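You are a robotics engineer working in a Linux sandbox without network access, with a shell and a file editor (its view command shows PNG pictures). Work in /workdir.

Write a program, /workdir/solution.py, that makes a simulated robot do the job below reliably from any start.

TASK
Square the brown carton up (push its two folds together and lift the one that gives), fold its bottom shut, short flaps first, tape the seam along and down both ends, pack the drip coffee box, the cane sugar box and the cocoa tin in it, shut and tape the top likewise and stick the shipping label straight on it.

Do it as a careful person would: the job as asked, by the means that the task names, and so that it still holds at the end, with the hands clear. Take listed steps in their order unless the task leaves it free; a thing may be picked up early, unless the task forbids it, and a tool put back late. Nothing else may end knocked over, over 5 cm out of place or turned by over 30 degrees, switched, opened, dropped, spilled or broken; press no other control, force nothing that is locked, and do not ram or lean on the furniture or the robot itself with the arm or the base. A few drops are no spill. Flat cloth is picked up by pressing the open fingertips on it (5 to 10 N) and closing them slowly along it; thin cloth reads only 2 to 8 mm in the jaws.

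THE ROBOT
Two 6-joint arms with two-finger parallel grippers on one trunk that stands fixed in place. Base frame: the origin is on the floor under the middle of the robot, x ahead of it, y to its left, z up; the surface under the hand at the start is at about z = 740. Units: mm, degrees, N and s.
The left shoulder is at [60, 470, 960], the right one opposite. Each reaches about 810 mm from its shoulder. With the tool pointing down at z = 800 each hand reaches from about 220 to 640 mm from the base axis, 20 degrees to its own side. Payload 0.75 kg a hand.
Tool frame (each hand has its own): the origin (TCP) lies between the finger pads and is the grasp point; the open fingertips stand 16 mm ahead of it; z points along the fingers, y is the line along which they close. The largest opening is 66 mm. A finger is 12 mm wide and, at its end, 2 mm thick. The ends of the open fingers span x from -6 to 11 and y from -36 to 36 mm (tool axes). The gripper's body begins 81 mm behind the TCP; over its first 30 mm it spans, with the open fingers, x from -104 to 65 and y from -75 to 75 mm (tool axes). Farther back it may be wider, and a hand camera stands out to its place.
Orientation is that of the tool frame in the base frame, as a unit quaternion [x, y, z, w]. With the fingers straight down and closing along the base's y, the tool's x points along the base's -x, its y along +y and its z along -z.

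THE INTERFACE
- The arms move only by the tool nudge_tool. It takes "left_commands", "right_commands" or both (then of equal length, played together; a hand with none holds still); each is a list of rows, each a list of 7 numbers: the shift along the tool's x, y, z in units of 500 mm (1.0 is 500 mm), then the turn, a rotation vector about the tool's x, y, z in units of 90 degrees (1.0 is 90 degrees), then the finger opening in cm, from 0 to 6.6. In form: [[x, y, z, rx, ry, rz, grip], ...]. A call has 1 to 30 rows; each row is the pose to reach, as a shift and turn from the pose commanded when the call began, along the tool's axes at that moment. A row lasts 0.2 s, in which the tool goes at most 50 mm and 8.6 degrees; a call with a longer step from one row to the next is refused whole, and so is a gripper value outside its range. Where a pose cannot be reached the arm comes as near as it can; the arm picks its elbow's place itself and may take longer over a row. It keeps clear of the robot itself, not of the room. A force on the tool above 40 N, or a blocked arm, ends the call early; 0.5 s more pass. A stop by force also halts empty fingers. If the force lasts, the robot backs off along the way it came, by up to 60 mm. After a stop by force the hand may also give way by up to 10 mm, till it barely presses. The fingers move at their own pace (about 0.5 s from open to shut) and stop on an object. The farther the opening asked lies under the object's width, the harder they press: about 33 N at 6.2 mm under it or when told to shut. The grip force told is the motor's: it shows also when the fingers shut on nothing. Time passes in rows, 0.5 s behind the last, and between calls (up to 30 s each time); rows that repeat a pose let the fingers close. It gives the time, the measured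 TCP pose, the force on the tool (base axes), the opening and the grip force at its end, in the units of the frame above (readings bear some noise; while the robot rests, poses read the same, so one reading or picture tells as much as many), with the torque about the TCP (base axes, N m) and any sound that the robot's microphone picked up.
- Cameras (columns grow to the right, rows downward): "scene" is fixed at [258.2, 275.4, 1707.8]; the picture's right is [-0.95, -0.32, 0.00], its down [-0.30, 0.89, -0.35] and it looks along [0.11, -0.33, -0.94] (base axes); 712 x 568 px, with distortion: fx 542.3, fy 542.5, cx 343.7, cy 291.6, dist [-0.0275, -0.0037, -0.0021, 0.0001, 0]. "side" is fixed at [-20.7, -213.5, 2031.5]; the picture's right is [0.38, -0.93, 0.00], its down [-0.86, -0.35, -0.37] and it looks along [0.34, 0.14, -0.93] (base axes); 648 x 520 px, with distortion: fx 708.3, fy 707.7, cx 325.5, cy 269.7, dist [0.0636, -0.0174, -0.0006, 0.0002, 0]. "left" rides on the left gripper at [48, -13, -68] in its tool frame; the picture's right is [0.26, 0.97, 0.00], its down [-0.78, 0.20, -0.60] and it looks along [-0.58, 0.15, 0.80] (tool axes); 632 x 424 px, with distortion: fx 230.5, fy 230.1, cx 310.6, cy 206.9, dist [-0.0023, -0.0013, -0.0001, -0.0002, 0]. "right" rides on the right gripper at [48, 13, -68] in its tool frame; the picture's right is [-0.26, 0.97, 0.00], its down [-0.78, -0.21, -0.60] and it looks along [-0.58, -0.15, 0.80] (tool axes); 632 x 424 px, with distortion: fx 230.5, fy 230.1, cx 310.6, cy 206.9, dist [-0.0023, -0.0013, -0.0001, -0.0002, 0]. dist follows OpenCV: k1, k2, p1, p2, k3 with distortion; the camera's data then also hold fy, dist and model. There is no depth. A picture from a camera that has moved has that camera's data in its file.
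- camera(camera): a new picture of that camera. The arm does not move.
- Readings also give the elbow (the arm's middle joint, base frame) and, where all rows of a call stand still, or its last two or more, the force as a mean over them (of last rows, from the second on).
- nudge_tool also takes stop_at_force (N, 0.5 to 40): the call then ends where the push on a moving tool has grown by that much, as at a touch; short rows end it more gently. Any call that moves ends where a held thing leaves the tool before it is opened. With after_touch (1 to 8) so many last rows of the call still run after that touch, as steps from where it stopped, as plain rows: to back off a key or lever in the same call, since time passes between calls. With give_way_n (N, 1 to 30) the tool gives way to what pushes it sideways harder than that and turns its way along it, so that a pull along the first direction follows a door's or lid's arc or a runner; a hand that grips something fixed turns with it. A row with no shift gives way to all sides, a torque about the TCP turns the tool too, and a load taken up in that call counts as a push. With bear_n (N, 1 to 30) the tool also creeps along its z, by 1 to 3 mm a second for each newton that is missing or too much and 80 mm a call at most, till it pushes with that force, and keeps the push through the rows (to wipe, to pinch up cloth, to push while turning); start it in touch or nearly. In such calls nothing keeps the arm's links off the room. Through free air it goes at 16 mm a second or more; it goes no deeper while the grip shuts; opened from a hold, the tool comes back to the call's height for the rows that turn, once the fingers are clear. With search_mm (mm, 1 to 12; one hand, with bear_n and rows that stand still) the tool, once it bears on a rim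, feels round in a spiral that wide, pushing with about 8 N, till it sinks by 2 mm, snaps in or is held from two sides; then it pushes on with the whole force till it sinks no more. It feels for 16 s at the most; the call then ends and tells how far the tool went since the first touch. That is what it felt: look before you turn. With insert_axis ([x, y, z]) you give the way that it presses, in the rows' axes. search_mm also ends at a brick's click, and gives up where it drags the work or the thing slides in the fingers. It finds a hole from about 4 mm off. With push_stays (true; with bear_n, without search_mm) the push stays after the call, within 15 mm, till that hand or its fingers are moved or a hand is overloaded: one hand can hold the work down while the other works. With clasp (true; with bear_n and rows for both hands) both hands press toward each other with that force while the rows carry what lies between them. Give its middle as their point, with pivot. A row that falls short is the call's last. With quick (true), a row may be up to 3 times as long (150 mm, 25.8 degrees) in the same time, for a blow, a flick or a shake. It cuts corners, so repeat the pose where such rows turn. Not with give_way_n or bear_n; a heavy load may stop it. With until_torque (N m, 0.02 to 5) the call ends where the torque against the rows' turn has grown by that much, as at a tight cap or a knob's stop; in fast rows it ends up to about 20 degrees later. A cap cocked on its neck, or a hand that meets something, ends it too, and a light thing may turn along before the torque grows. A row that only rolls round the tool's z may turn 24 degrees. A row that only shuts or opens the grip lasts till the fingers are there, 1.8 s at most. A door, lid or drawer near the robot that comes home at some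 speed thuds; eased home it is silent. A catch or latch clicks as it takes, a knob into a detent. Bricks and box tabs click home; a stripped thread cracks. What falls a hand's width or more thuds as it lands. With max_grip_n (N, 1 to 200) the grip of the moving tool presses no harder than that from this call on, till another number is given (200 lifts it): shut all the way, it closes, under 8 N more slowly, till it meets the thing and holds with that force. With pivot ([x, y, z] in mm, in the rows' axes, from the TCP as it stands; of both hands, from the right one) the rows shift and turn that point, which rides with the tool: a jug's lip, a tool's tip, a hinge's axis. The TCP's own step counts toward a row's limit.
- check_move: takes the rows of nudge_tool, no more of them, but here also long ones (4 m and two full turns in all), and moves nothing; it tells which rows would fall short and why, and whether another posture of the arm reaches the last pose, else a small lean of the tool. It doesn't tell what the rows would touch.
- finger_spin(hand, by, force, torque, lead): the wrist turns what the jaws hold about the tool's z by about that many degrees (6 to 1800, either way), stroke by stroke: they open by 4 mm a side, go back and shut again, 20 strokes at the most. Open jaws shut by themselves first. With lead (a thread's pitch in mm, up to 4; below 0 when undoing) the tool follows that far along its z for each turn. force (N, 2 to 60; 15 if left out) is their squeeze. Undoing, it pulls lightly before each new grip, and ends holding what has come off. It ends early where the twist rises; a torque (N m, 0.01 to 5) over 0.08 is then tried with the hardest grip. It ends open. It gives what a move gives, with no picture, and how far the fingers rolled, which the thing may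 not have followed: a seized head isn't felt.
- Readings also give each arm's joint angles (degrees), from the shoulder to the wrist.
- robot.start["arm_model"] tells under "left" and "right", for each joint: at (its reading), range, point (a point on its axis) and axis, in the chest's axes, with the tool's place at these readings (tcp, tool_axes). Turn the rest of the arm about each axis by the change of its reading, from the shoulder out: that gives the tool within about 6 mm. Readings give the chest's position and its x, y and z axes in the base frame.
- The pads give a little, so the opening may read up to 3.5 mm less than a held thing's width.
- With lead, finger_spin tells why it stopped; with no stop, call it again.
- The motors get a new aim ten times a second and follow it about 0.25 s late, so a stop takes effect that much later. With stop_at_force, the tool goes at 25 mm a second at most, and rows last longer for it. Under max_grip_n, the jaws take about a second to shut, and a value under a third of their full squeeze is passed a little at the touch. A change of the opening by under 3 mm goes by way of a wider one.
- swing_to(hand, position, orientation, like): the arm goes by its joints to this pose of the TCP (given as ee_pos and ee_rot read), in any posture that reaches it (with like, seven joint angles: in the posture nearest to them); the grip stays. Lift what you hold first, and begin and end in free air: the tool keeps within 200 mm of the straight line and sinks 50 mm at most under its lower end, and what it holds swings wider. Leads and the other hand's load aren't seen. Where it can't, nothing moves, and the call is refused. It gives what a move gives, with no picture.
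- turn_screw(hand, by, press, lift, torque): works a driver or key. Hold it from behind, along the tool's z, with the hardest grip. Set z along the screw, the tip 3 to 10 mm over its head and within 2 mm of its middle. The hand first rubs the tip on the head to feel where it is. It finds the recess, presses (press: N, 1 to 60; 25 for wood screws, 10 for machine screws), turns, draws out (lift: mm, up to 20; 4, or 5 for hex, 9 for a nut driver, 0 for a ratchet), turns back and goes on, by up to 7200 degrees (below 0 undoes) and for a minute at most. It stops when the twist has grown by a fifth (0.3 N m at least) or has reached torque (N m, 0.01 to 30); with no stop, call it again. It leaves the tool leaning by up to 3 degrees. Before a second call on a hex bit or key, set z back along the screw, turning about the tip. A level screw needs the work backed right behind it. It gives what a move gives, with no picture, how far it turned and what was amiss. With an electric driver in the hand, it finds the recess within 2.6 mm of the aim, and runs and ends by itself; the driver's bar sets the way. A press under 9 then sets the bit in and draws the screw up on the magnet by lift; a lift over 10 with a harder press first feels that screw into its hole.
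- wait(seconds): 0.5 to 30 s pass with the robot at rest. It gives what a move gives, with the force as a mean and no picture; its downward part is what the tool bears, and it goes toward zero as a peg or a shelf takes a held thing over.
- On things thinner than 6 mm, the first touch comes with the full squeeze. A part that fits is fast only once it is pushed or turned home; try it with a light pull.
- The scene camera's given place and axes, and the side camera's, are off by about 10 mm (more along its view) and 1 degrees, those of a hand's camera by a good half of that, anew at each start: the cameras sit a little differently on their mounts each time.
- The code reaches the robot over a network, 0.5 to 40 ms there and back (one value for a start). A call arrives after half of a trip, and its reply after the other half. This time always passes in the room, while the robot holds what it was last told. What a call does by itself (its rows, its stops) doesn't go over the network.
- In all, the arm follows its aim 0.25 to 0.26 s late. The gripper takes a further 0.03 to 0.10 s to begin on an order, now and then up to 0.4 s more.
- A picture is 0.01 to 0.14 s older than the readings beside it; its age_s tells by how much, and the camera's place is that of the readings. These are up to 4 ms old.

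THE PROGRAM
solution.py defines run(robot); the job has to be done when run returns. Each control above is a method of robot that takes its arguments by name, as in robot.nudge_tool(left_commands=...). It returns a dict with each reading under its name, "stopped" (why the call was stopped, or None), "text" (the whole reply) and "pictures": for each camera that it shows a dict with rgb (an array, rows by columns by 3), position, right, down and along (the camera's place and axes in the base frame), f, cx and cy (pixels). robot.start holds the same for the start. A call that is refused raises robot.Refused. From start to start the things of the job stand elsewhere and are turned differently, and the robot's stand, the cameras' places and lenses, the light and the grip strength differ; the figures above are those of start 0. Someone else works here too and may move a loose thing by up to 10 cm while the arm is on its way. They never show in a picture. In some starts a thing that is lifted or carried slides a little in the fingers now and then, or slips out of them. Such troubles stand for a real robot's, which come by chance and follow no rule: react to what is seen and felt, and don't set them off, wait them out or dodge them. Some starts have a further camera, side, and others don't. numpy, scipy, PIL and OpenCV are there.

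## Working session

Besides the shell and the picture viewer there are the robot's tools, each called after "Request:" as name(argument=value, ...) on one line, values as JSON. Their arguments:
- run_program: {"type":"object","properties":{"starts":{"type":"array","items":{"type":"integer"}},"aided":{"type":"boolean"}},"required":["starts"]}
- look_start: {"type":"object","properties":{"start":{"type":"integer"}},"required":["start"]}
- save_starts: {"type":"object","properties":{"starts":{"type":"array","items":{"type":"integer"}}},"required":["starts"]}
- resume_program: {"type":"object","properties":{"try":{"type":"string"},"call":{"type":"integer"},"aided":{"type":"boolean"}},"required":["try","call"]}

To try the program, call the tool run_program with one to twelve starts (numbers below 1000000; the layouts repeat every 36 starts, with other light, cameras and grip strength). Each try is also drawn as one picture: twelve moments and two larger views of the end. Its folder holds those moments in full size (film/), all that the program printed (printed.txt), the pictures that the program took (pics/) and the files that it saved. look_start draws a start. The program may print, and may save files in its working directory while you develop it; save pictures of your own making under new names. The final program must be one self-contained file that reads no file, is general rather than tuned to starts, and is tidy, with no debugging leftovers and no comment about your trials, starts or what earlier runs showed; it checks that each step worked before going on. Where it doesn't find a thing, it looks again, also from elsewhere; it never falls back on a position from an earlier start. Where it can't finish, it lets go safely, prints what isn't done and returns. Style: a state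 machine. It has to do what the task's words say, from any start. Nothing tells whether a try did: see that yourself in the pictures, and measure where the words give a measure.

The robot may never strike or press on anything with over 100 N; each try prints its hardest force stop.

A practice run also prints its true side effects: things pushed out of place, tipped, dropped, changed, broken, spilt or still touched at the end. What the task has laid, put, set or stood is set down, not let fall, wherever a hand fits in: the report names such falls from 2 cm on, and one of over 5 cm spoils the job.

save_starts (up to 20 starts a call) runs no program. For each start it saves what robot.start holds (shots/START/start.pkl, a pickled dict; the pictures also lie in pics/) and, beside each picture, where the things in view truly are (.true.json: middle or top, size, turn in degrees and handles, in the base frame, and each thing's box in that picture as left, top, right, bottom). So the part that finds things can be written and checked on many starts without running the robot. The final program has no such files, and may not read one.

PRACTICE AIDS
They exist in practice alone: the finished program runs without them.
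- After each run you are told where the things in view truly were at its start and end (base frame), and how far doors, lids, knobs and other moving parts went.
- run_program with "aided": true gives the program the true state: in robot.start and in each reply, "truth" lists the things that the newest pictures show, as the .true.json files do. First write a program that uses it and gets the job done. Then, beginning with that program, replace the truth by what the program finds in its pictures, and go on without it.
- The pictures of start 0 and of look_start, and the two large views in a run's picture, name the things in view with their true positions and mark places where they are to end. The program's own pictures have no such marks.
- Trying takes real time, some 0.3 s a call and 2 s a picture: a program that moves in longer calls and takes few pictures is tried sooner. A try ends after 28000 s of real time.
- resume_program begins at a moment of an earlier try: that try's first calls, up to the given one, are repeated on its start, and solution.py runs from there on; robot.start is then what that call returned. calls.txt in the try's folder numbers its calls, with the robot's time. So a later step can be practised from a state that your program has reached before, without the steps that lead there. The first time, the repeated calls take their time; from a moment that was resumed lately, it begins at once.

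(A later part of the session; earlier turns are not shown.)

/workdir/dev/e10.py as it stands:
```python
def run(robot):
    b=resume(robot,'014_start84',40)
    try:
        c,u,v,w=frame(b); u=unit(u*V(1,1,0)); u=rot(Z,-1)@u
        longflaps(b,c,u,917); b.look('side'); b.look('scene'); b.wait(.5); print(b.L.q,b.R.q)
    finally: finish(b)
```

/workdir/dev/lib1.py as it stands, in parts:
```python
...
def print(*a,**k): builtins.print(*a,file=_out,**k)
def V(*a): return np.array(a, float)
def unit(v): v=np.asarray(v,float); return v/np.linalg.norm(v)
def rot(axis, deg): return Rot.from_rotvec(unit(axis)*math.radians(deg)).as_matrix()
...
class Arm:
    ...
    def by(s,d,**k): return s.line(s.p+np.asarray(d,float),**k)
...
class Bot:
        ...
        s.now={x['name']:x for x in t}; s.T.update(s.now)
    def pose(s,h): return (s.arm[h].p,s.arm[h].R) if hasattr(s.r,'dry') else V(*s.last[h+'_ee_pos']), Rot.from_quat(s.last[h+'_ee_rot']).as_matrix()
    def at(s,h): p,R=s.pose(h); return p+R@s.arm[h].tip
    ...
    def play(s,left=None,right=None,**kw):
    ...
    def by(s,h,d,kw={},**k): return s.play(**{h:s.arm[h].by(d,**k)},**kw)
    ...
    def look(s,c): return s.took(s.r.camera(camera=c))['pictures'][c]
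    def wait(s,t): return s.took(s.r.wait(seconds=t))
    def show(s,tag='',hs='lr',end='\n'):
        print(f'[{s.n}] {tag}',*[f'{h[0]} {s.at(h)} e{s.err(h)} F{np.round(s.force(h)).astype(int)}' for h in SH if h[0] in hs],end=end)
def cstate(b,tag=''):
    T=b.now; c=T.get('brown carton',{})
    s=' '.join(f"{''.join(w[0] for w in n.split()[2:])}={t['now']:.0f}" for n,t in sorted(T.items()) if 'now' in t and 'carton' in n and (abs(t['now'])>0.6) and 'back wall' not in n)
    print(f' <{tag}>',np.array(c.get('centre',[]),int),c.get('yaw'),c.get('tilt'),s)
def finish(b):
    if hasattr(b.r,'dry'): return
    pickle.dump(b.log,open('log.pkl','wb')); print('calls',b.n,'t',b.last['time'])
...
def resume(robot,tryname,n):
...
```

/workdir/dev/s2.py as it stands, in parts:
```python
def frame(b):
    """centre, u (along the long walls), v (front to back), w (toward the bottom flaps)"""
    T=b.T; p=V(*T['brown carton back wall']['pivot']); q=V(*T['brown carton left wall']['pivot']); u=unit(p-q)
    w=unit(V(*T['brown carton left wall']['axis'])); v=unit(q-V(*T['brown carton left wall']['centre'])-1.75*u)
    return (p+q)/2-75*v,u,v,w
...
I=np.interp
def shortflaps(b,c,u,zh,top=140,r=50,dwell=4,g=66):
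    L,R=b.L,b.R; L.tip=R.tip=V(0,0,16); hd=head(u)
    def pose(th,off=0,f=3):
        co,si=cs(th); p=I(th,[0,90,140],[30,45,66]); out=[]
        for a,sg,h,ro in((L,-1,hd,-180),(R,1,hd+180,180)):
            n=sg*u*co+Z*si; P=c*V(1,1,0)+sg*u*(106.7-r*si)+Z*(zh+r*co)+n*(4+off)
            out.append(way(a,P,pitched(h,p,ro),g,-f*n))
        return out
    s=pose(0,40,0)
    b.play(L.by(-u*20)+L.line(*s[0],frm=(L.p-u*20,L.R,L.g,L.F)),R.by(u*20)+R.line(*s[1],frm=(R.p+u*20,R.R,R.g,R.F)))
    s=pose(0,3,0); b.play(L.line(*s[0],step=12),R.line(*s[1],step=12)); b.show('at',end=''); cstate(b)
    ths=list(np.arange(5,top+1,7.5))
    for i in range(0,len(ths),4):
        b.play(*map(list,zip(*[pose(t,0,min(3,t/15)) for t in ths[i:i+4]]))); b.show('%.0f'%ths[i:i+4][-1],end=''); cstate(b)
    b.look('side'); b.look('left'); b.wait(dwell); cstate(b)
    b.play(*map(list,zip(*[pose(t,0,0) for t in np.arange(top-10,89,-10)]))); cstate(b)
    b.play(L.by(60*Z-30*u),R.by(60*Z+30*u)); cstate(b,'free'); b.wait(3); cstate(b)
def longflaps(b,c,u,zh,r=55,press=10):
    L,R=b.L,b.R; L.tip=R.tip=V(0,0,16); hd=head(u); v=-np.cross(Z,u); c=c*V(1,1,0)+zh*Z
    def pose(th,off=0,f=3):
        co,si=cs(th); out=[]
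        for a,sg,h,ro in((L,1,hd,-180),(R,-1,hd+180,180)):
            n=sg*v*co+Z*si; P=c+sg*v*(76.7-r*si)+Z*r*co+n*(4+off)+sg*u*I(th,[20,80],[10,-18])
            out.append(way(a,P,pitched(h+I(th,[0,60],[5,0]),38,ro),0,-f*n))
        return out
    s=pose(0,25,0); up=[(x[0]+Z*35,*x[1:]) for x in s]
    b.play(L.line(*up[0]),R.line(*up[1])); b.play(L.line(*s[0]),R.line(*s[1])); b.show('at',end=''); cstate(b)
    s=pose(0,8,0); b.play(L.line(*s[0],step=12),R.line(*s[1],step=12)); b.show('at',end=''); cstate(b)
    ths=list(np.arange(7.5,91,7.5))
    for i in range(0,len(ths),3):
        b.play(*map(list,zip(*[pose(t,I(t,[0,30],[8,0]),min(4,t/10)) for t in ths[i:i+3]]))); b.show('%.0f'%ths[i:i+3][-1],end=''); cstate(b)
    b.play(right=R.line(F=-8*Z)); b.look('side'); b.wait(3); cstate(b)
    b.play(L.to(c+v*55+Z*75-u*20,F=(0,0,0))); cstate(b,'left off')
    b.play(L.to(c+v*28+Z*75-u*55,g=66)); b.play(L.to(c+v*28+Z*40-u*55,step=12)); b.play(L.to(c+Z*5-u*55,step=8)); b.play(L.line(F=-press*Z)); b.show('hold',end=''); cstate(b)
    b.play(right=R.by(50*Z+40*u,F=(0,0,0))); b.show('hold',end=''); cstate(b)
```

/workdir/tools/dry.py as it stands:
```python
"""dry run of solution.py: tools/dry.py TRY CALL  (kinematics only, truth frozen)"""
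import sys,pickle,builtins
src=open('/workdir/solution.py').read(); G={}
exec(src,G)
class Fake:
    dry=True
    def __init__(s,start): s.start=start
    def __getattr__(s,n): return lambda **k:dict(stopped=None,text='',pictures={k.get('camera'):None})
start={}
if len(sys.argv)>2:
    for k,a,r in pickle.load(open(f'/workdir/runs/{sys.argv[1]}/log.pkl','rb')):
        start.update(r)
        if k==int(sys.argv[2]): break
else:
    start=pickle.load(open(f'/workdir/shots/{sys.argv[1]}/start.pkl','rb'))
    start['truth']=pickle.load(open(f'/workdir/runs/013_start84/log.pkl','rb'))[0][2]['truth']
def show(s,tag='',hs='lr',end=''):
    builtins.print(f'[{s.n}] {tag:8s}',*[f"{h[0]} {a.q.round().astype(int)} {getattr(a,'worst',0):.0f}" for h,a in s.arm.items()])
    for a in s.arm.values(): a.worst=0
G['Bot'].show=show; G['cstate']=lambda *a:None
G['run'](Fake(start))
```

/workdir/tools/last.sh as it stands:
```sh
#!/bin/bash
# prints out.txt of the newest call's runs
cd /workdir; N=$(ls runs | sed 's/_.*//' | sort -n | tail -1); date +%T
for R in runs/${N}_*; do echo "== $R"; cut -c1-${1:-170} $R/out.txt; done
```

Request:
resume_program(try="014_start84", call=40, aided=true)

```text
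start 84: the program crashed; ended at 65 s after 2 calls; force stops 0; side effects: none; picture: runs/016_start84/film.png
truly, at the start (base frame, mm): drip coffee box middle [317.0, 152.0, 761.0], turned -160.0 degrees; brown carton inside top [388.0, -47.0, 818.0], turned -90.0 degrees; cane sugar box middle [403.0, 263.0, 755.0], turned -139.0 degrees; cocoa tin middle [599.0, 94.0, 760.0], turned 92.0 degrees; shipping label middle [531.0, 258.0, 815.0], turned -90.0 degrees; brown carton back bottom flap middle [344.0, -197.0, 751.0], turned to 0.0 degrees (shut 90.0, open 0.0); brown carton front bottom flap middle [344.0, -47.0, 742.0], turned to 0.0 degrees (shut 90.0, open 0.0); brown carton left bottom flap middle [348.0, -17.0, 748.0], turned to 0.0 degrees (shut 90.0, open 0.0); brown carton back wall middle [433.0, -197.0, 751.0], turned to 178.0 degrees (shut 90.0, open 0.0); brown carton left wall middle [433.0, -17.0, 748.0], turned to 2.0 degrees (shut 90.0, open 0.0); brown carton back top flap middle [522.0, -197.0, 751.0], turned to 0.0 degrees (shut 90.0, open 0.0); brown carton front top flap middle [522.0, -47.0, 742.0], turned to 0.0 degrees (shut 90.0, open 0.0); brown carton left top flap middle [518.0, -17.0, 748.0], turned to 0.0 degrees (shut 90.0, open 0.0); label feeder middle [564.0, 258.0, 777.0], turned -90.0 degrees; red tape gun middle [457.0, -458.0, 769.0], turned 10.0 degrees
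truly, at the end (base frame, mm): brown carton middle [316.0, -78.0, 866.0], turned -80.0 degrees; drip coffee box middle [317.0, 152.0, 761.0], turned -160.0 degrees; brown carton inside top [392.0, -65.0, 911.0], turned -80.0 degrees; cane sugar box middle [403.0, 263.0, 755.0], turned -139.0 degrees; cocoa tin middle [599.0, 94.0, 760.0], turned 92.0 degrees; shipping label middle [531.0, 258.0, 815.0], turned -90.0 degrees; brown carton front bottom flap middle [315.0, -78.0, 955.0], turned to -1.4 degrees (shut 90.0, open 0.0); brown carton back bottom flap middle [470.0, -59.0, 955.0], turned to -1.4 degrees (shut 90.0, open 0.0); brown carton back wall middle [469.0, -59.0, 866.0], turned to 92.6 degrees (shut 90.0, open 0.0); brown carton left bottom flap middle [380.0, -1.0, 913.0], turned to 90.1 degrees (shut 90.0, open 0.0); brown carton right bottom flap middle [406.0, -137.0, 922.0], turned to 76.4 degrees (shut 90.0, open 0.0); brown carton left wall middle [375.0, 37.0, 866.0], turned to 87.4 degrees (shut 90.0, open 0.0); brown carton right wall middle [410.0, -174.0, 866.0], turned to 87.4 degrees (shut 90.0, open 0.0); brown carton front top flap middle [317.0, -78.0, 778.0], turned to 0.6 degrees (shut 90.0, open 0.0); brown carton back top flap middle [469.0, -59.0, 778.0], turned to 0.2 degrees (shut 90.0, open 0.0); brown carton left top flap middle [375.0, 37.0, 782.0], turned to 0.0 degrees (shut 90.0, open 0.0)
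truly, parts that move: brown carton back bottom flap turns from 90 (shut) to 0 (open) degrees: 0 at the start, -1.4 to 0 on the way, -1.4 at the end; brown carton front bottom flap turns from 90 (shut) to 0 (open) degrees: 0 at the start, -1.4 to 0 on the way, -1.4 at the end; brown carton left bottom flap turns from 90 (shut) to 0 (open) degrees: 0 at the start, 0 to 90.1 on the way, 90.1 at the end; brown carton back wall turns from 90 (shut) to 0 (open) degrees: 178 at the start, 92.6 to 178 on the way, 92.6 at the end; brown carton left wall turns from 90 (shut) to 0 (open) degrees: 2 at the start, 2 to 87.4 on the way, 87.4 at the end; brown carton back top flap turns from 90 (shut) to 0 (open) degrees: 0 at the start, 0 to 0.2 on the way, 0.2 at the end; brown carton front top flap turns from 90 (shut) to 0 (open) degrees: 0 at the start, 0 to 0.6 on the way, 0.6 at the end; brown carton left top flap turns from 90 (shut) to 0 (open) degrees: 0 at the start, 0 to 0 on the way, 0 at the end
Traceback (most recent call last):
  File "solution.py", line 267, in run
    longflaps(b,c,u,917); b.look('side'); b.look('scene'); b.wait(.5); print(b.L.q,b.R.q)
    ~~~~~~~~~^^^^^^^^^^^
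  File "solution.py", line 254, in longflaps
    b.play(L.line(*up[0]),R.line(*up[1])); b.play(L.line(*s[0]),R.line(*s[1])); b.show('at',end=''); cstate(b)
                                                                                ~~~~~~^^^^^^^^^^^^^
  File "solution.py", line 128, in show
    print(f'[{s.n}] {tag}',*[f'{h[0]} {s.at(h)} e{s.err(h)} F{np.round(s.force(h)).astype(int)}' for h in SH if h[0] in hs],end=end)
                                       ~~~~^^^
  File "solution.py", line 83, in at
    def at(s,h): p,R=s.pose(h); return p+R@s.arm[h].tip
                                       ~^~~~~~~~~~~~~~~
ValueError: setting an array element with a sequence. The requested array has an inhomogeneous shape after 2 dimensions. The detected shape was (2, 3) + inhomogeneous part.
```

```bash
cd /workdir && tools/last.sh
```

```text
17:12:28
== runs/016_start84
```

```bash
cd /workdir && python3 - <<'E'
s=open('dev/lib1.py').read()
s=s.replace("return (s.arm[h].p,s.arm[h].R) if hasattr(s.r,'dry') else V(*s.last[h+'_ee_pos']), Rot.from_quat(s.last[h+'_ee_rot']).as_matrix()","return (s.arm[h].p,s.arm[h].R) if DRY else (V(*s.last[h+'_ee_pos']), Rot.from_quat(s.last[h+'_ee_rot']).as_matrix())")
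s=s.replace("if hasattr(b.r,'dry'): return","if DRY: return").replace("def V(*a)","DRY=False\ndef V(*a)")
open('dev/lib1.py','w').write(s)
E
sed -i "s/^exec(src,G)/exec(src,G); G['DRY']=True/" tools/dry.py; cat dev/lib1.py dev/s1.py dev/s2.py dev/e10.py > solution.py; python3 tools/dry.py 014_start84 40 2>&1 | tail -n 2
```

```text
[56] hold     l [47 24 97 67 29 93] 0 r [25 19 95 58 63 80] 451
[46.6 24.1 96.9 66.6 29.3 93.2] [24.8 18.6 95.2 57.9 63.2 79.6]
```

Request:
resume_program(try="014_start84", call=40, aided=true)

```text
start 84: the program ran to its end; ended at 84 s after 19 calls; force stops 1, the hardest at 42 N; side effects: none; picture: runs/017_start84/film.png
truly, at the start (base frame, mm): drip coffee box middle [317.0, 152.0, 761.0], turned -160.0 degrees; brown carton inside top [388.0, -47.0, 818.0], turned -90.0 degrees; cane sugar box middle [403.0, 263.0, 755.0], turned -139.0 degrees; cocoa tin middle [599.0, 94.0, 760.0], turned 92.0 degrees; shipping label middle [531.0, 258.0, 815.0], turned -90.0 degrees; brown carton back bottom flap middle [344.0, -197.0, 751.0], turned to 0.0 degrees (shut 90.0, open 0.0); brown carton front bottom flap middle [344.0, -47.0, 742.0], turned to 0.0 degrees (shut 90.0, open 0.0); brown carton left bottom flap middle [348.0, -17.0, 748.0], turned to 0.0 degrees (shut 90.0, open 0.0); brown carton back wall middle [433.0, -197.0, 751.0], turned to 178.0 degrees (shut 90.0, open 0.0); brown carton left wall middle [433.0, -17.0, 748.0], turned to 2.0 degrees (shut 90.0, open 0.0); brown carton back top flap middle [522.0, -197.0, 751.0], turned to 0.0 degrees (shut 90.0, open 0.0); brown carton front top flap middle [522.0, -47.0, 742.0], turned to 0.0 degrees (shut 90.0, open 0.0); brown carton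 left top flap middle [518.0, -17.0, 748.0], turned to 0.0 degrees (shut 90.0, open 0.0); label feeder middle [564.0, 258.0, 777.0], turned -90.0 degrees; red tape gun middle [457.0, -458.0, 769.0], turned 10.0 degrees
truly, at the end (base frame, mm): brown carton middle [448.0, -107.0, 866.0], turned -152.0 degrees; drip coffee box middle [317.0, 152.0, 761.0], turned -160.0 degrees; brown carton inside top [484.0, -174.0, 911.0], turned -152.0 degrees; cane sugar box middle [403.0, 263.0, 755.0], turned -139.0 degrees; cocoa tin middle [599.0, 94.0, 760.0], turned 92.0 degrees; shipping label middle [531.0, 258.0, 815.0], turned -90.0 degrees; brown carton front bottom flap middle [448.0, -107.0, 955.0], turned to 0.2 degrees (shut 90.0, open 0.0); brown carton back bottom flap middle [515.0, -243.0, 955.0], turned to 2.3 degrees (shut 90.0, open 0.0); brown carton right bottom flap middle [421.0, -210.0, 922.0], turned to 77.0 degrees (shut 90.0, open 0.0); brown carton left bottom flap middle [542.0, -142.0, 920.0], turned to 79.5 degrees (shut 90.0, open 0.0); brown carton front top flap middle [448.0, -107.0, 778.0], turned to 0.0 degrees (shut 90.0, open 0.0); brown carton left wall middle [576.0, -125.0, 866.0], turned to 87.8 degrees (shut 90.0, open 0.0); brown carton right wall middle [388.0, -226.0, 866.0], turned to 87.8 degrees (shut 90.0, open 0.0); brown carton back wall middle [516.0, -244.0, 866.0], turned to 92.2 degrees (shut 90.0, open 0.0); brown carton right top flap middle [388.0, -226.0, 781.0], turned to 0.1 degrees (shut 90.0, open 0.0); brown carton left top flap middle [576.0, -125.0, 781.0], turned to -0.0 degrees (shut 90.0, open 0.0)
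truly, parts that move: brown carton back bottom flap turns from 90 (shut) to 0 (open) degrees: 0 at the start, -1.4 to 14.7 on the way, 2.3 at the end; brown carton front bottom flap turns from 90 (shut) to 0 (open) degrees: 0 at the start, -1.4 to 14.4 on the way, 0.2 at the end; brown carton left bottom flap turns from 90 (shut) to 0 (open) degrees: 0 at the start, 0 to 90.1 on the way, 79.5 at the end; brown carton back wall turns from 90 (shut) to 0 (open) degrees: 178 at the start, 89.7 to 178 on the way, 92.2 at the end; brown carton left wall turns from 90 (shut) to 0 (open) degrees: 2 at the start, 2 to 90.3 on the way, 87.8 at the end; brown carton back top flap turns from 90 (shut) to 0 (open) degrees: 0 at the start, -1.3 to 19.1 on the way, 9.4 at the end; brown carton front top flap turns from 90 (shut) to 0 (open) degrees: 0 at the start, -11.6 to 0.9 on the way, 0 at the end; brown carton left top flap turns from 90 (shut) to 0 (open) degrees: 0 at the start, 0 to 0 on the way, -0 at the end
```

```bash
cd /workdir && tools/last.sh
```

```text
17:13:42
== runs/017_start84
[42] at l [287.7 -93.7 973.7] e[-1.7 -0.3  1.7] F[0 0 3] r [494.4 -42.3 974.9] e[-1.2  0.7  2.9] F[2 0 2] <> [316 -78 866] -80.0 90 bbf=-1 fbf=-1 lbf=90 lw=87 rbf=76 rw=8
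[43] at l [303.8 -91.6 975. ] e[-2.4 -0.7  3. ] F[-4  4  0] r [480.8 -46.9 978.2] e[ 2.  -1.5  6.2] F[9 4 0] <> [320 -75 866] -83.0 90 bbf=2 fbf=2 lbf=80 lw=88 rbf=76 rw=
[44] 22 l [318.3 -92.3 974.6] e[-15.   -6.4   4.5] F[-10   7   4] r [463.7 -59.7 978.1] e[11.9 -9.1  8. ] F[14  2  3] <> [321 -76 866] -89.0 90 bbf=14 fbf=10 ftf=1 lbf=80
[45] 45 l [311.6 -92.5 968.9] e[-40.5 -20.1  10.2] F[-14  -1  11] r [455.2 -75.5 978.9] e[ 22.3 -11.5  20.1] F[19  4  9] <> [314 -76 866] -95.0 90 bbf=14 btf=-1 fbf=11 lb
[46] 68 l [314.1 -86.7 953.5] e[-49.5 -26.5  11.7] F[-14   1  15] r [453.5 -88.4 979.3] e[ 32.1 -12.1  37.5] F[19  4 18] <> [316 -73 866] -102.0 90 bbf=15 fbf=12 lbf=80 l
STOP 47 stopped in row 3 (right hand): the force on the tool passed its limit at 42 N (the readings are from after the
[47] 90 l [312.1 -86.9 954.8] e[-0.5  0.3  0.6] F[-2  2  3] r [459.9 -91.9 981.1] e[-0.3  0.2  0.1] F[1 0 3] <> [316 -73 866] -103.0 90 bbf=11 fbf=11 lbf=80 lw=90 rbf=78 
 <> [316 -73 866] -103.0 90 bbf=12 fbf=10 lbf=80 lw=90 rbf=76 rw=90
 <left off> [320 -47 871] -113.0 92 bbf=10 btf=-1 fbf=7 lbf=80 lw=90 rbf=76 rw=90
[55] hold l [357.5 -21.7 903.8] e[-27.1  -8.  -18.2] F[-10   5   8] r [ 489.9 -126.   967.2] e[ 29.7 -33.9 -13.9] F[ 9 -7  5] <> [378 -44 866] -131.0 90 bbf=15 btf=9 ftf=
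[56] hold l [384.1  -6.  894.9] e[ -0.5   7.8 -27.1] F[-1  0  1] r [ 460.7 -126.  1028.9] e[-5.3  5.7 -2.1] F[ 0  0 -3] <> [418 -53 864] -152.0 79 bbf=2 lbf=80 lw=88 rbf=
[44.2 26.1 95.2 71.4 36.1 81.5] [21.2 16.5 89.7 61.6 62.5 82.1]
calls 59 t 83.8
```

```bash
cd /workdir && python3 - <<'E'
s=open('dev/s2.py').read()
a=s.index("    ths=list(np.arange(5,top+1,7.5))"); e=s.index("def longflaps")
s=s[:a]+"""    th=0
    for top,dwell in reps:
        b.play(*map(list,zip(*[pose(t,0,min(4,t/15)) for t in np.linspace(th+5,top,int((top-th)/7))]))); b.show('%.0f'%top,end=''); cstate(b)
        if th==0: b.look('side')
        for k in range(0,dwell,30): b.wait(min(30,dwell-k))
        cstate(b,'held %d'%dwell); th=60
        b.play(*map(list,zip(*[pose(t,0,0) for t in np.arange(top-10,th-1,-10)]))); cstate(b,'free'); b.wait(10); cstate(b,'10s')
    b.play(L.by(50*Z-30*u),R.by(50*Z+30*u)); cstate(b,'free')
"""+s[e:]
s=s.replace("zh,top=140,r=50,dwell=4,g=66","zh,reps,r=50,g=66").replace("[0,90,140],[30,45,66]","[0,90,140,165],[30,45,66,85]")
open('dev/s2.py','w').write(s)
E
cat > dev/e10.py <<'E'
def run(robot):
    b=resume(robot,'013_start84',28)
    try:
        c,u,v,w=frame(b); u=unit(u*V(1,1,0)); u=rot(Z,-2)@u
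        shortflaps(b,c,u,913,[(140,1),(140,10),(140,30),(140,60),(155,1),(155,30)]); b.look('side'); print(b.L.q,b.R.q)
    finally: finish(b)
E
cat dev/lib1.py dev/s1.py dev/s2.py dev/e10.py > solution.py; python3 tools/dry.py 013_start84 28 2>&1 | tail -n 5
```

```text
[40] 140      l [ 52  33  78  15  49 143] 506 r [ 34  21  97  27  54 100] 444
[44] 140      l [ 52  33  78  15  49 143] 506 r [ 34  21  97  27  54 100] 444
[49] 155      l [ 53  38  68   6  63 150] 533 r [ 37  23  93  13  59 112] 459
[53] 155      l [ 53  38  68   6  63 150] 533 r [ 37  23  93  13  59 112] 459
[ 45.1  14.   97.1  48.6  36.  112.4] [ 21.   11.9 100.   53.5  67.2  80.1]
```

Request:
resume_program(try="013_start84", call=28, aided=true)

```text
start 84: the program ran to its end; ended at 282 s after 30 calls; force stops 0; side effects: none; picture: runs/018_start84/film.png
truly, at the start (base frame, mm): drip coffee box middle [317.0, 152.0, 761.0], turned -160.0 degrees; brown carton inside top [388.0, -47.0, 818.0], turned -90.0 degrees; cane sugar box middle [403.0, 263.0, 755.0], turned -139.0 degrees; cocoa tin middle [599.0, 94.0, 760.0], turned 92.0 degrees; shipping label middle [531.0, 258.0, 815.0], turned -90.0 degrees; brown carton back bottom flap middle [344.0, -197.0, 751.0], turned to 0.0 degrees (shut 90.0, open 0.0); brown carton front bottom flap middle [344.0, -47.0, 742.0], turned to 0.0 degrees (shut 90.0, open 0.0); brown carton left bottom flap middle [348.0, -17.0, 748.0], turned to 0.0 degrees (shut 90.0, open 0.0); brown carton back wall middle [433.0, -197.0, 751.0], turned to 178.0 degrees (shut 90.0, open 0.0); brown carton left wall middle [433.0, -17.0, 748.0], turned to 2.0 degrees (shut 90.0, open 0.0); brown carton back top flap middle [522.0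, -197.0, 751.0], turned to 0.0 degrees (shut 90.0, open 0.0); brown carton front top flap middle [522.0, -47.0, 742.0], turned to 0.0 degrees (shut 90.0, open 0.0); brown carton left top flap middle [518.0, -17.0, 748.0], turned to 0.0 degrees (shut 90.0, open 0.0); label feeder middle [564.0, 258.0, 777.0], turned -90.0 degrees; red tape gun middle [457.0, -458.0, 769.0], turned 10.0 degrees
truly, at the end (base frame, mm): brown carton middle [317.0, -78.0, 866.0], turned -80.0 degrees; drip coffee box middle [317.0, 152.0, 761.0], turned -160.0 degrees; brown carton inside top [392.0, -64.0, 911.0], turned -80.0 degrees; cane sugar box middle [403.0, 263.0, 755.0], turned -139.0 degrees; cocoa tin middle [599.0, 94.0, 760.0], turned 92.0 degrees; shipping label middle [531.0, 258.0, 815.0], turned -90.0 degrees; brown carton left bottom flap middle [379.0, 0.0, 911.0], turned to 93.3 degrees (shut 90.0, open 0.0); brown carton right bottom flap middle [407.0, -134.0, 913.0], turned to 90.9 degrees (shut 90.0, open 0.0); brown carton left wall middle [374.0, 38.0, 866.0], turned to 87.4 degrees (shut 90.0, open 0.0); brown carton front bottom flap middle [316.0, -78.0, 955.0], turned to -1.4 degrees (shut 90.0, open 0.0); brown carton back bottom flap middle [469.0, -56.0, 955.0], turned to -0.7 degrees (shut 90.0, open 0.0); brown carton right wall middle [412.0, -172.0, 866.0], turned to 87.4 degrees (shut 90.0, open 0.0); brown carton back wall middle [469.0, -57.0, 866.0], turned to 92.6 degrees (shut 90.0, open 0.0); brown carton left top flap middle [374.0, 38.0, 782.0], turned to -0.0 degrees (shut 90.0, open 0.0); brown carton right top flap middle [412.0, -172.0, 782.0], turned to -0.0 degrees (shut 90.0, open 0.0); brown carton front top flap middle [317.0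, -78.0, 778.0], turned to 1.3 degrees (shut 90.0, open 0.0)
truly, parts that move: brown carton back bottom flap turns from 90 (shut) to 0 (open) degrees: 0 at the start, -1.8 to 0 on the way, -0.7 at the end; brown carton front bottom flap turns from 90 (shut) to 0 (open) degrees: 0 at the start, -1.4 to 0.2 on the way, -1.4 at the end; brown carton left bottom flap turns from 90 (shut) to 0 (open) degrees: 0 at the start, 0 to 151.7 on the way, 93.3 at the end; brown carton back wall turns from 90 (shut) to 0 (open) degrees: 178 at the start, 86.5 to 178 on the way, 92.6 at the end; brown carton left wall turns from 90 (shut) to 0 (open) degrees: 2 at the start, 2 to 93.4 on the way, 87.4 at the end; brown carton back top flap turns from 90 (shut) to 0 (open) degrees: 0 at the start, -1.1 to 2.9 on the way, -1.1 at the end; brown carton front top flap turns from 90 (shut) to 0 (open) degrees: 0 at the start, 0 to 1.6 on the way, 1.3 at the end; brown carton left top flap turns from 90 (shut) to 0 (open) degrees: 0 at the start, 0 to 0 on the way, -0 at the end
```

```bash
cd /workdir && tools/last.sh | sed 's/ lw=[0-9]* / /; s/rw=.*//'
```

```text
17:20:16
== runs/018_start84
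[30] at l [374.4  41.8 964.2] e[0.9 0.3 1.2] F[-3  4 -1] r [ 412.6 -182.   964.7] e[1.4 0.8 1.7] F[-4 -1  1] <> [317 -80 866] -78.0 90 
[31] 140 l [395.5  -5.7 893.5] e[14.9 -5.5 16.3] F[0 1 4] r [ 415.6 -142.5  888.2] e[11.4 -1.3 11. ] F[-2 -1  9] <> [325 -78 869] -81.0 90 bbf=-2 btf=3 fbf=-1 lbf=132 lw=
 <held 1> [325 -78 869] -81.0 90 bbf=-2 btf=3 fbf=-1 lbf=132 rbf=134 
 <free> [317 -79 866] -80.0 90 fbf=-1 ftf=1 lbf=75 rbf=74 
 <10s> [317 -79 866] -80.0 90 fbf=-1 ftf=1 lbf=75 rbf=74 
[36] 140 l [381.   -3.  881.4] e[ 0.4 -2.8  4.1] F[-4  2  5] r [ 407.4 -131.6  889.2] e[ 3.2  9.7 11.9] F[-3  1  7] <> [318 -78 868] -80.0 90 bbf=-1 fbf=-1 ftf=1 lbf=138 
 <held 10> [318 -79 868] -79.0 90 bbf=-1 fbf=-1 ftf=1 lbf=138 rbf=130 
 <free> [317 -80 866] -80.0 90 fbf=-1 ftf=2 lbf=84 rbf=77 
 <10s> [317 -80 866] -80.0 90 fbf=-1 ftf=2 lbf=84 rbf=77 
[40] 140 l [380.8  -3.4 881.5] e[ 0.2 -3.2  4.2] F[-2  0  5] r [ 404.7 -135.   883.9] e[0.5 6.3 6.6] F[-4  2  6] <> [317 -78 866] -80.0 90 bbf=-1 fbf=-1 ftf=1 lbf=137 lw=
 <held 30> [318 -78 866] -80.0 90 bbf=-1 fbf=-1 lbf=137 rbf=134 
 <free> [316 -77 866] -80.0 90 bbf=-1 fbf=-1 lbf=84 rbf=80 
 <10s> [316 -77 866] -80.0 90 bbf=-1 fbf=-1 lbf=84 rbf=80 
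[44] 140 l [381.1  -2.7 879.9] e[ 0.6 -2.5  2.6] F[-3  0  5] r [ 407.4 -131.2  888.9] e[ 3.2 10.  11.6] F[-2  3  7] <> [317 -77 868] -80.0 90 bbf=-2 fbf=-1 lbf=138 
 <held 60> [318 -79 867] -79.0 90 bbf=-2 fbf=-1 lbf=137 rbf=132 
 <free> [317 -79 866] -79.0 90 fbf=-1 ftf=1 lbf=84 rbf=80 
 <10s> [317 -79 866] -79.0 90 fbf=-1 ftf=1 lbf=84 rbf=80 
[49] 155 l [377.4   3.8 873.4] e[-1.5 -6.3  4. ] F[-2 -3  2] r [ 405.7 -140.8  878.2] e[-0.3 10.7  8.8] F[-3  3  6] <> [316 -76 866] -79.0 90 bbf=-1 fbf=-1 ftf=1 lbf=149 
 <held 1> [316 -76 866] -79.0 90 bbf=-1 fbf=-1 ftf=1 lbf=149 rbf=146 
 <free> [316 -76 866] -81.0 90 bbf=-1 fbf=-1 ftf=1 lbf=88 rbf=85 
 <10s> [316 -76 866] -81.0 90 bbf=-1 fbf=-1 ftf=1 lbf=88 rbf=85 
[53] 155 l [377.4   5.2 872.6] e[-1.4 -4.9  3.3] F[-2 -2  3] r [ 408.  -123.3  898.6] e[ 2.  28.2 29.2] F[-3  6 15] <> [317 -82 875] -80.0 90 bbf=-2 btf=-1 fbf=-1 lbf=152
 <held 30> [319 -85 874] -79.0 90 bbf=-2 btf=-1 fbf=-1 lbf=151 rbf=136 
 <free> [317 -78 866] -80.0 90 bbf=-1 fbf=-1 ftf=1 lbf=93 rbf=91 
 <10s> [317 -78 866] -80.0 90 bbf=-1 fbf=-1 ftf=1 lbf=93 rbf=91 
 <free> [317 -78 866] -80.0 90 bbf=-1 fbf=-1 ftf=1 lbf=93 rbf=91 
[ 44.8  13.6  97.6  48.7  35.9 112.1] [21.3 12.5 99.2 53.4 67.3 80.3]
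calls 58 t 282.2
```

```bash
cd /workdir
tail -n 3 runs/018_start84/calls.txt
cat > dev/e10.py <<'E'
def run(robot):
    b=resume(robot,'018_start84',57)
    try:
        c,u,v,w=frame(b); u=unit(u*V(1,1,0)); u=rot(Z,-1)@u
        longflaps(b,c,u,917); b.look('side'); b.look('scene'); b.wait(.5); print(b.L.q,b.R.q)
    finally: finish(b)
E
cat dev/lib1.py dev/s1.py dev/s2.py dev/e10.py > solution.py; python3 tools/dry.py 018_start84 57 2>&1 | tail -n 2
```

```text
56 281.2 s wait
57 282.2 s nudge_tool
58 282.2 s camera
[73] hold     l [47 24 98 67 28 93] 0 r [25 19 94 58 64 80] 455
[46.8 23.7 97.6 67.  28.4 93.4] [24.9 19.4 94.  57.6 64.1 79.6]
```

Request:
resume_program(try="018_start84", call=57, aided=true)

```text
start 84: the program ran to its end; ended at 303 s after 19 calls; force stops 0; side effects: mo carton is still touched; mo carton front bottom is still touched; picture: runs/019_start84/film.png
truly, at the start (base frame, mm): drip coffee box middle [317.0, 152.0, 761.0], turned -160.0 degrees; brown carton inside top [388.0, -47.0, 818.0], turned -90.0 degrees; cane sugar box middle [403.0, 263.0, 755.0], turned -139.0 degrees; cocoa tin middle [599.0, 94.0, 760.0], turned 92.0 degrees; shipping label middle [531.0, 258.0, 815.0], turned -90.0 degrees; brown carton back bottom flap middle [344.0, -197.0, 751.0], turned to 0.0 degrees (shut 90.0, open 0.0); brown carton front bottom flap middle [344.0, -47.0, 742.0], turned to 0.0 degrees (shut 90.0, open 0.0); brown carton left bottom flap middle [348.0, -17.0, 748.0], turned to 0.0 degrees (shut 90.0, open 0.0); brown carton back wall middle [433.0, -197.0, 751.0], turned to 178.0 degrees (shut 90.0, open 0.0); brown carton left wall middle [433.0, -17.0, 748.0], turned to 2.0 degrees (shut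 90.0, open 0.0); brown carton back top flap middle [522.0, -197.0, 751.0], turned to 0.0 degrees (shut 90.0, open 0.0); brown carton front top flap middle [522.0, -47.0, 742.0], turned to 0.0 degrees (shut 90.0, open 0.0); brown carton left top flap middle [518.0, -17.0, 748.0], turned to 0.0 degrees (shut 90.0, open 0.0); label feeder middle [564.0, 258.0, 777.0], turned -90.0 degrees; red tape gun middle [457.0, -458.0, 769.0], turned 10.0 degrees
truly, at the end (base frame, mm): brown carton middle [340.0, -60.0, 866.0], turned -94.0 degrees; drip coffee box middle [317.0, 152.0, 761.0], turned -160.0 degrees; brown carton inside top [416.0, -65.0, 911.0], turned -94.0 degrees; cane sugar box middle [403.0, 263.0, 755.0], turned -139.0 degrees; cocoa tin middle [599.0, 94.0, 760.0], turned 92.0 degrees; shipping label middle [531.0, 258.0, 815.0], turned -90.0 degrees; brown carton left bottom flap middle [419.0, 1.0, 912.0], turned to 91.8 degrees (shut 90.0, open 0.0); brown carton front bottom flap middle [352.0, -60.0, 953.0], turned to 19.0 degrees (shut 90.0, open 0.0); brown carton right bottom flap middle [413.0, -137.0, 913.0], turned to 89.5 degrees (shut 90.0, open 0.0); brown carton back bottom flap middle [462.0, -75.0, 940.0], turned to 52.9 degrees (shut 90.0, open 0.0); brown carton left wall middle [424.0, 38.0, 866.0], turned to 87.4 degrees (shut 90.0, open 0.0); brown carton right wall middle [409.0, -175.0, 866.0], turned to 87.4 degrees (shut 90.0, open 0.0); brown carton back wall middle [492.0, -77.0, 866.0], turned to 92.6 degrees (shut 90.0, open 0.0); brown carton left top flap middle [424.0, 38.0, 781.0], turned to -0.0 degrees (shut 90.0, open 0.0); brown carton front top flap middle [338.0, -59.0, 778.0], turned to -3.2 degrees (shut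 90.0, open 0.0); brown carton back top flap middle [492.0, -77.0, 778.0], turned to 1.3 degrees (shut 90.0, open 0.0)
truly, parts that move: brown carton back bottom flap turns from 90 (shut) to 0 (open) degrees: 0 at the start, -1.6 to 90.3 on the way, 52.9 at the end; brown carton front bottom flap turns from 90 (shut) to 0 (open) degrees: 0 at the start, -1.5 to 39.5 on the way, 19 at the end; brown carton left bottom flap turns from 90 (shut) to 0 (open) degrees: 0 at the start, 0 to 151.3 on the way, 91.8 at the end; brown carton back wall turns from 90 (shut) to 0 (open) degrees: 178 at the start, 86.6 to 178 on the way, 92.6 at the end; brown carton left wall turns from 90 (shut) to 0 (open) degrees: 2 at the start, 2 to 93.4 on the way, 87.4 at the end; brown carton back top flap turns from 90 (shut) to 0 (open) degrees: 0 at the start, -1.2 to 12 on the way, 1.3 at the end; brown carton front top flap turns from 90 (shut) to 0 (open) degrees: 0 at the start, -7.2 to 1.3 on the way, -3.2 at the end; brown carton left top flap turns from 90 (shut) to 0 (open) degrees: 0 at the start, 0 to 0 on the way, -0 at the end
```

```bash
cd /workdir && sed -i 's/cut -c1-[0-9]*/cut -c1-230/' tools/last.sh; tools/last.sh
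```

```text
17:33:44
== runs/019_start84
[59] at l [287.7 -93.4 973.6] e[-1.8 -0.4  1.6] F[ 0 -1  2] r [494.9 -38.9 973.8] e[-0.1  0.8  1.8] F[1 0 3] <> [317 -77 866] -80.0 90 btf=-1 fbf=-2 ftf=1 lbf=92 lw=88 rbf=85 rw=88
[60] at l [303.4 -91.7 974.8] e[-2.9 -1.4  2.8] F[-4  4  1] r [480.2 -42.4 977.7] e[ 1.9 -0.   5.7] F[9 4 1] <> [320 -75 866] -81.0 90 bbf=2 fbf=2 ftf=1 lbf=92 lw=88 rbf=85 rw=88
[61] 22 l [325.3 -88.4 973. ] e[-8.  -3.7  2.9] F[-8  6  2] r [460. -54. 976.] e[ 8.7 -6.1  5.9] F[11  2  2] <> [323 -73 866] -90.0 90 bbf=18 fbf=14 lbf=92 lw=92 rbf=85 rw=92
[62] 45 l [341.2 -76.9 962. ] e[-10.7  -5.8   3.3] F[-5 -2  8] r [436.7 -63.2 964.3] e[ 4.1 -1.7  5.5] F[10  4  3] <> [321 -63 866] -94.0 90 bbf=37 fbf=30 lbf=92 lw=90 rbf=86 rw=90
[63] 68 l [344.9 -69.8 947.8] e[-18.4 -11.2   6. ] F[-6 -2 10] r [424.7 -75.3 945.8] e[ 3.4 -1.3  4. ] F[6 3 3] <> [329 -63 866] -94.0 90 bbf=60 btf=6 fbf=36 ftf=-4 lbf=92 lw=90 rbf=88 rw=90
[64] 90 l [351.1 -65.7 938.6] e[-16.9 -13.7  17.6] F[-5 -1 16] r [418.7 -81.8 920.6] e[ 2.2 -1.2 -0.4] F[3 0 6] <> [338 -62 866] -94.0 90 bbf=84 btf=12 fbf=38 ftf=-7 lbf=92 lw=88 rbf=90 rw=88
 <> [339 -62 866] -94.0 90 bbf=90 btf=12 fbf=40 ftf=-7 lbf=92 lw=88 rbf=90 rw=88
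 <left off> [335 -59 866] -94.0 90 bbf=90 btf=7 fbf=20 ftf=1 lbf=92 lw=87 rbf=90 rw=87
[72] hold l [376.  -18.6 921.4] e[-7.6 -6.6 -0.6] F[-5  2 13] r [417.4 -83.  913.3] e[ 0.8 -2.4 -7.7] F[0 1 9] <> [339 -59 866] -94.0 90 bbf=90 btf=10 fbf=20 ftf=-2 lbf=92 lw=87 rbf=90 rw=87
[73] hold l [376.4 -18.8 921.5] e[-7.2 -6.8 -0.5] F[-4  2 12] r [ 423.9 -120.6  974. ] e[ 1.  -0.5  3. ] F[ 0  0 -3] <> [339 -60 866] -94.0 90 bbf=53 btf=1 fbf=19 ftf=-3 lbf=92 lw=87 rbf=90 rw=87
[46.6 23.7 97.6 67.  28.8 93.1] [25.  19.2 94.4 57.7 63.7 79.7]
calls 76 t 303.0
```

```bash
cd /workdir && ls runs/018_start84/pics runs/019_start84/pics | grep png | tr '\n' ' '; python3 - <<'E'
import cv2,glob,numpy as np
fs=[sorted(glob.glob('runs/018_start84/pics/*side.png'))[-2],*sorted(glob.glob('runs/019_start84/pics/*side.png'))[-2:],sorted(glob.glob('runs/019_start84/pics/*scene.png'))[-1]]
print(fs)
o=[]
for f in fs:
    im=cv2.imread(f); h,w=im.shape[:2]; o.append(cv2.resize(im,(640,512)))
cv2.imwrite('view/a.png',np.vstack([np.hstack(o[:2]),np.hstack(o[2:])]))
E
```

```text
042_side.png 078_side.png 088_side.png 097_side.png 098_scene.png ['runs/018_start84/pics/042_side.png', 'runs/019_start84/pics/088_side.png', 'runs/019_start84/pics/097_side.png', 'runs/019_start84/pics/098_scene.png']
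```

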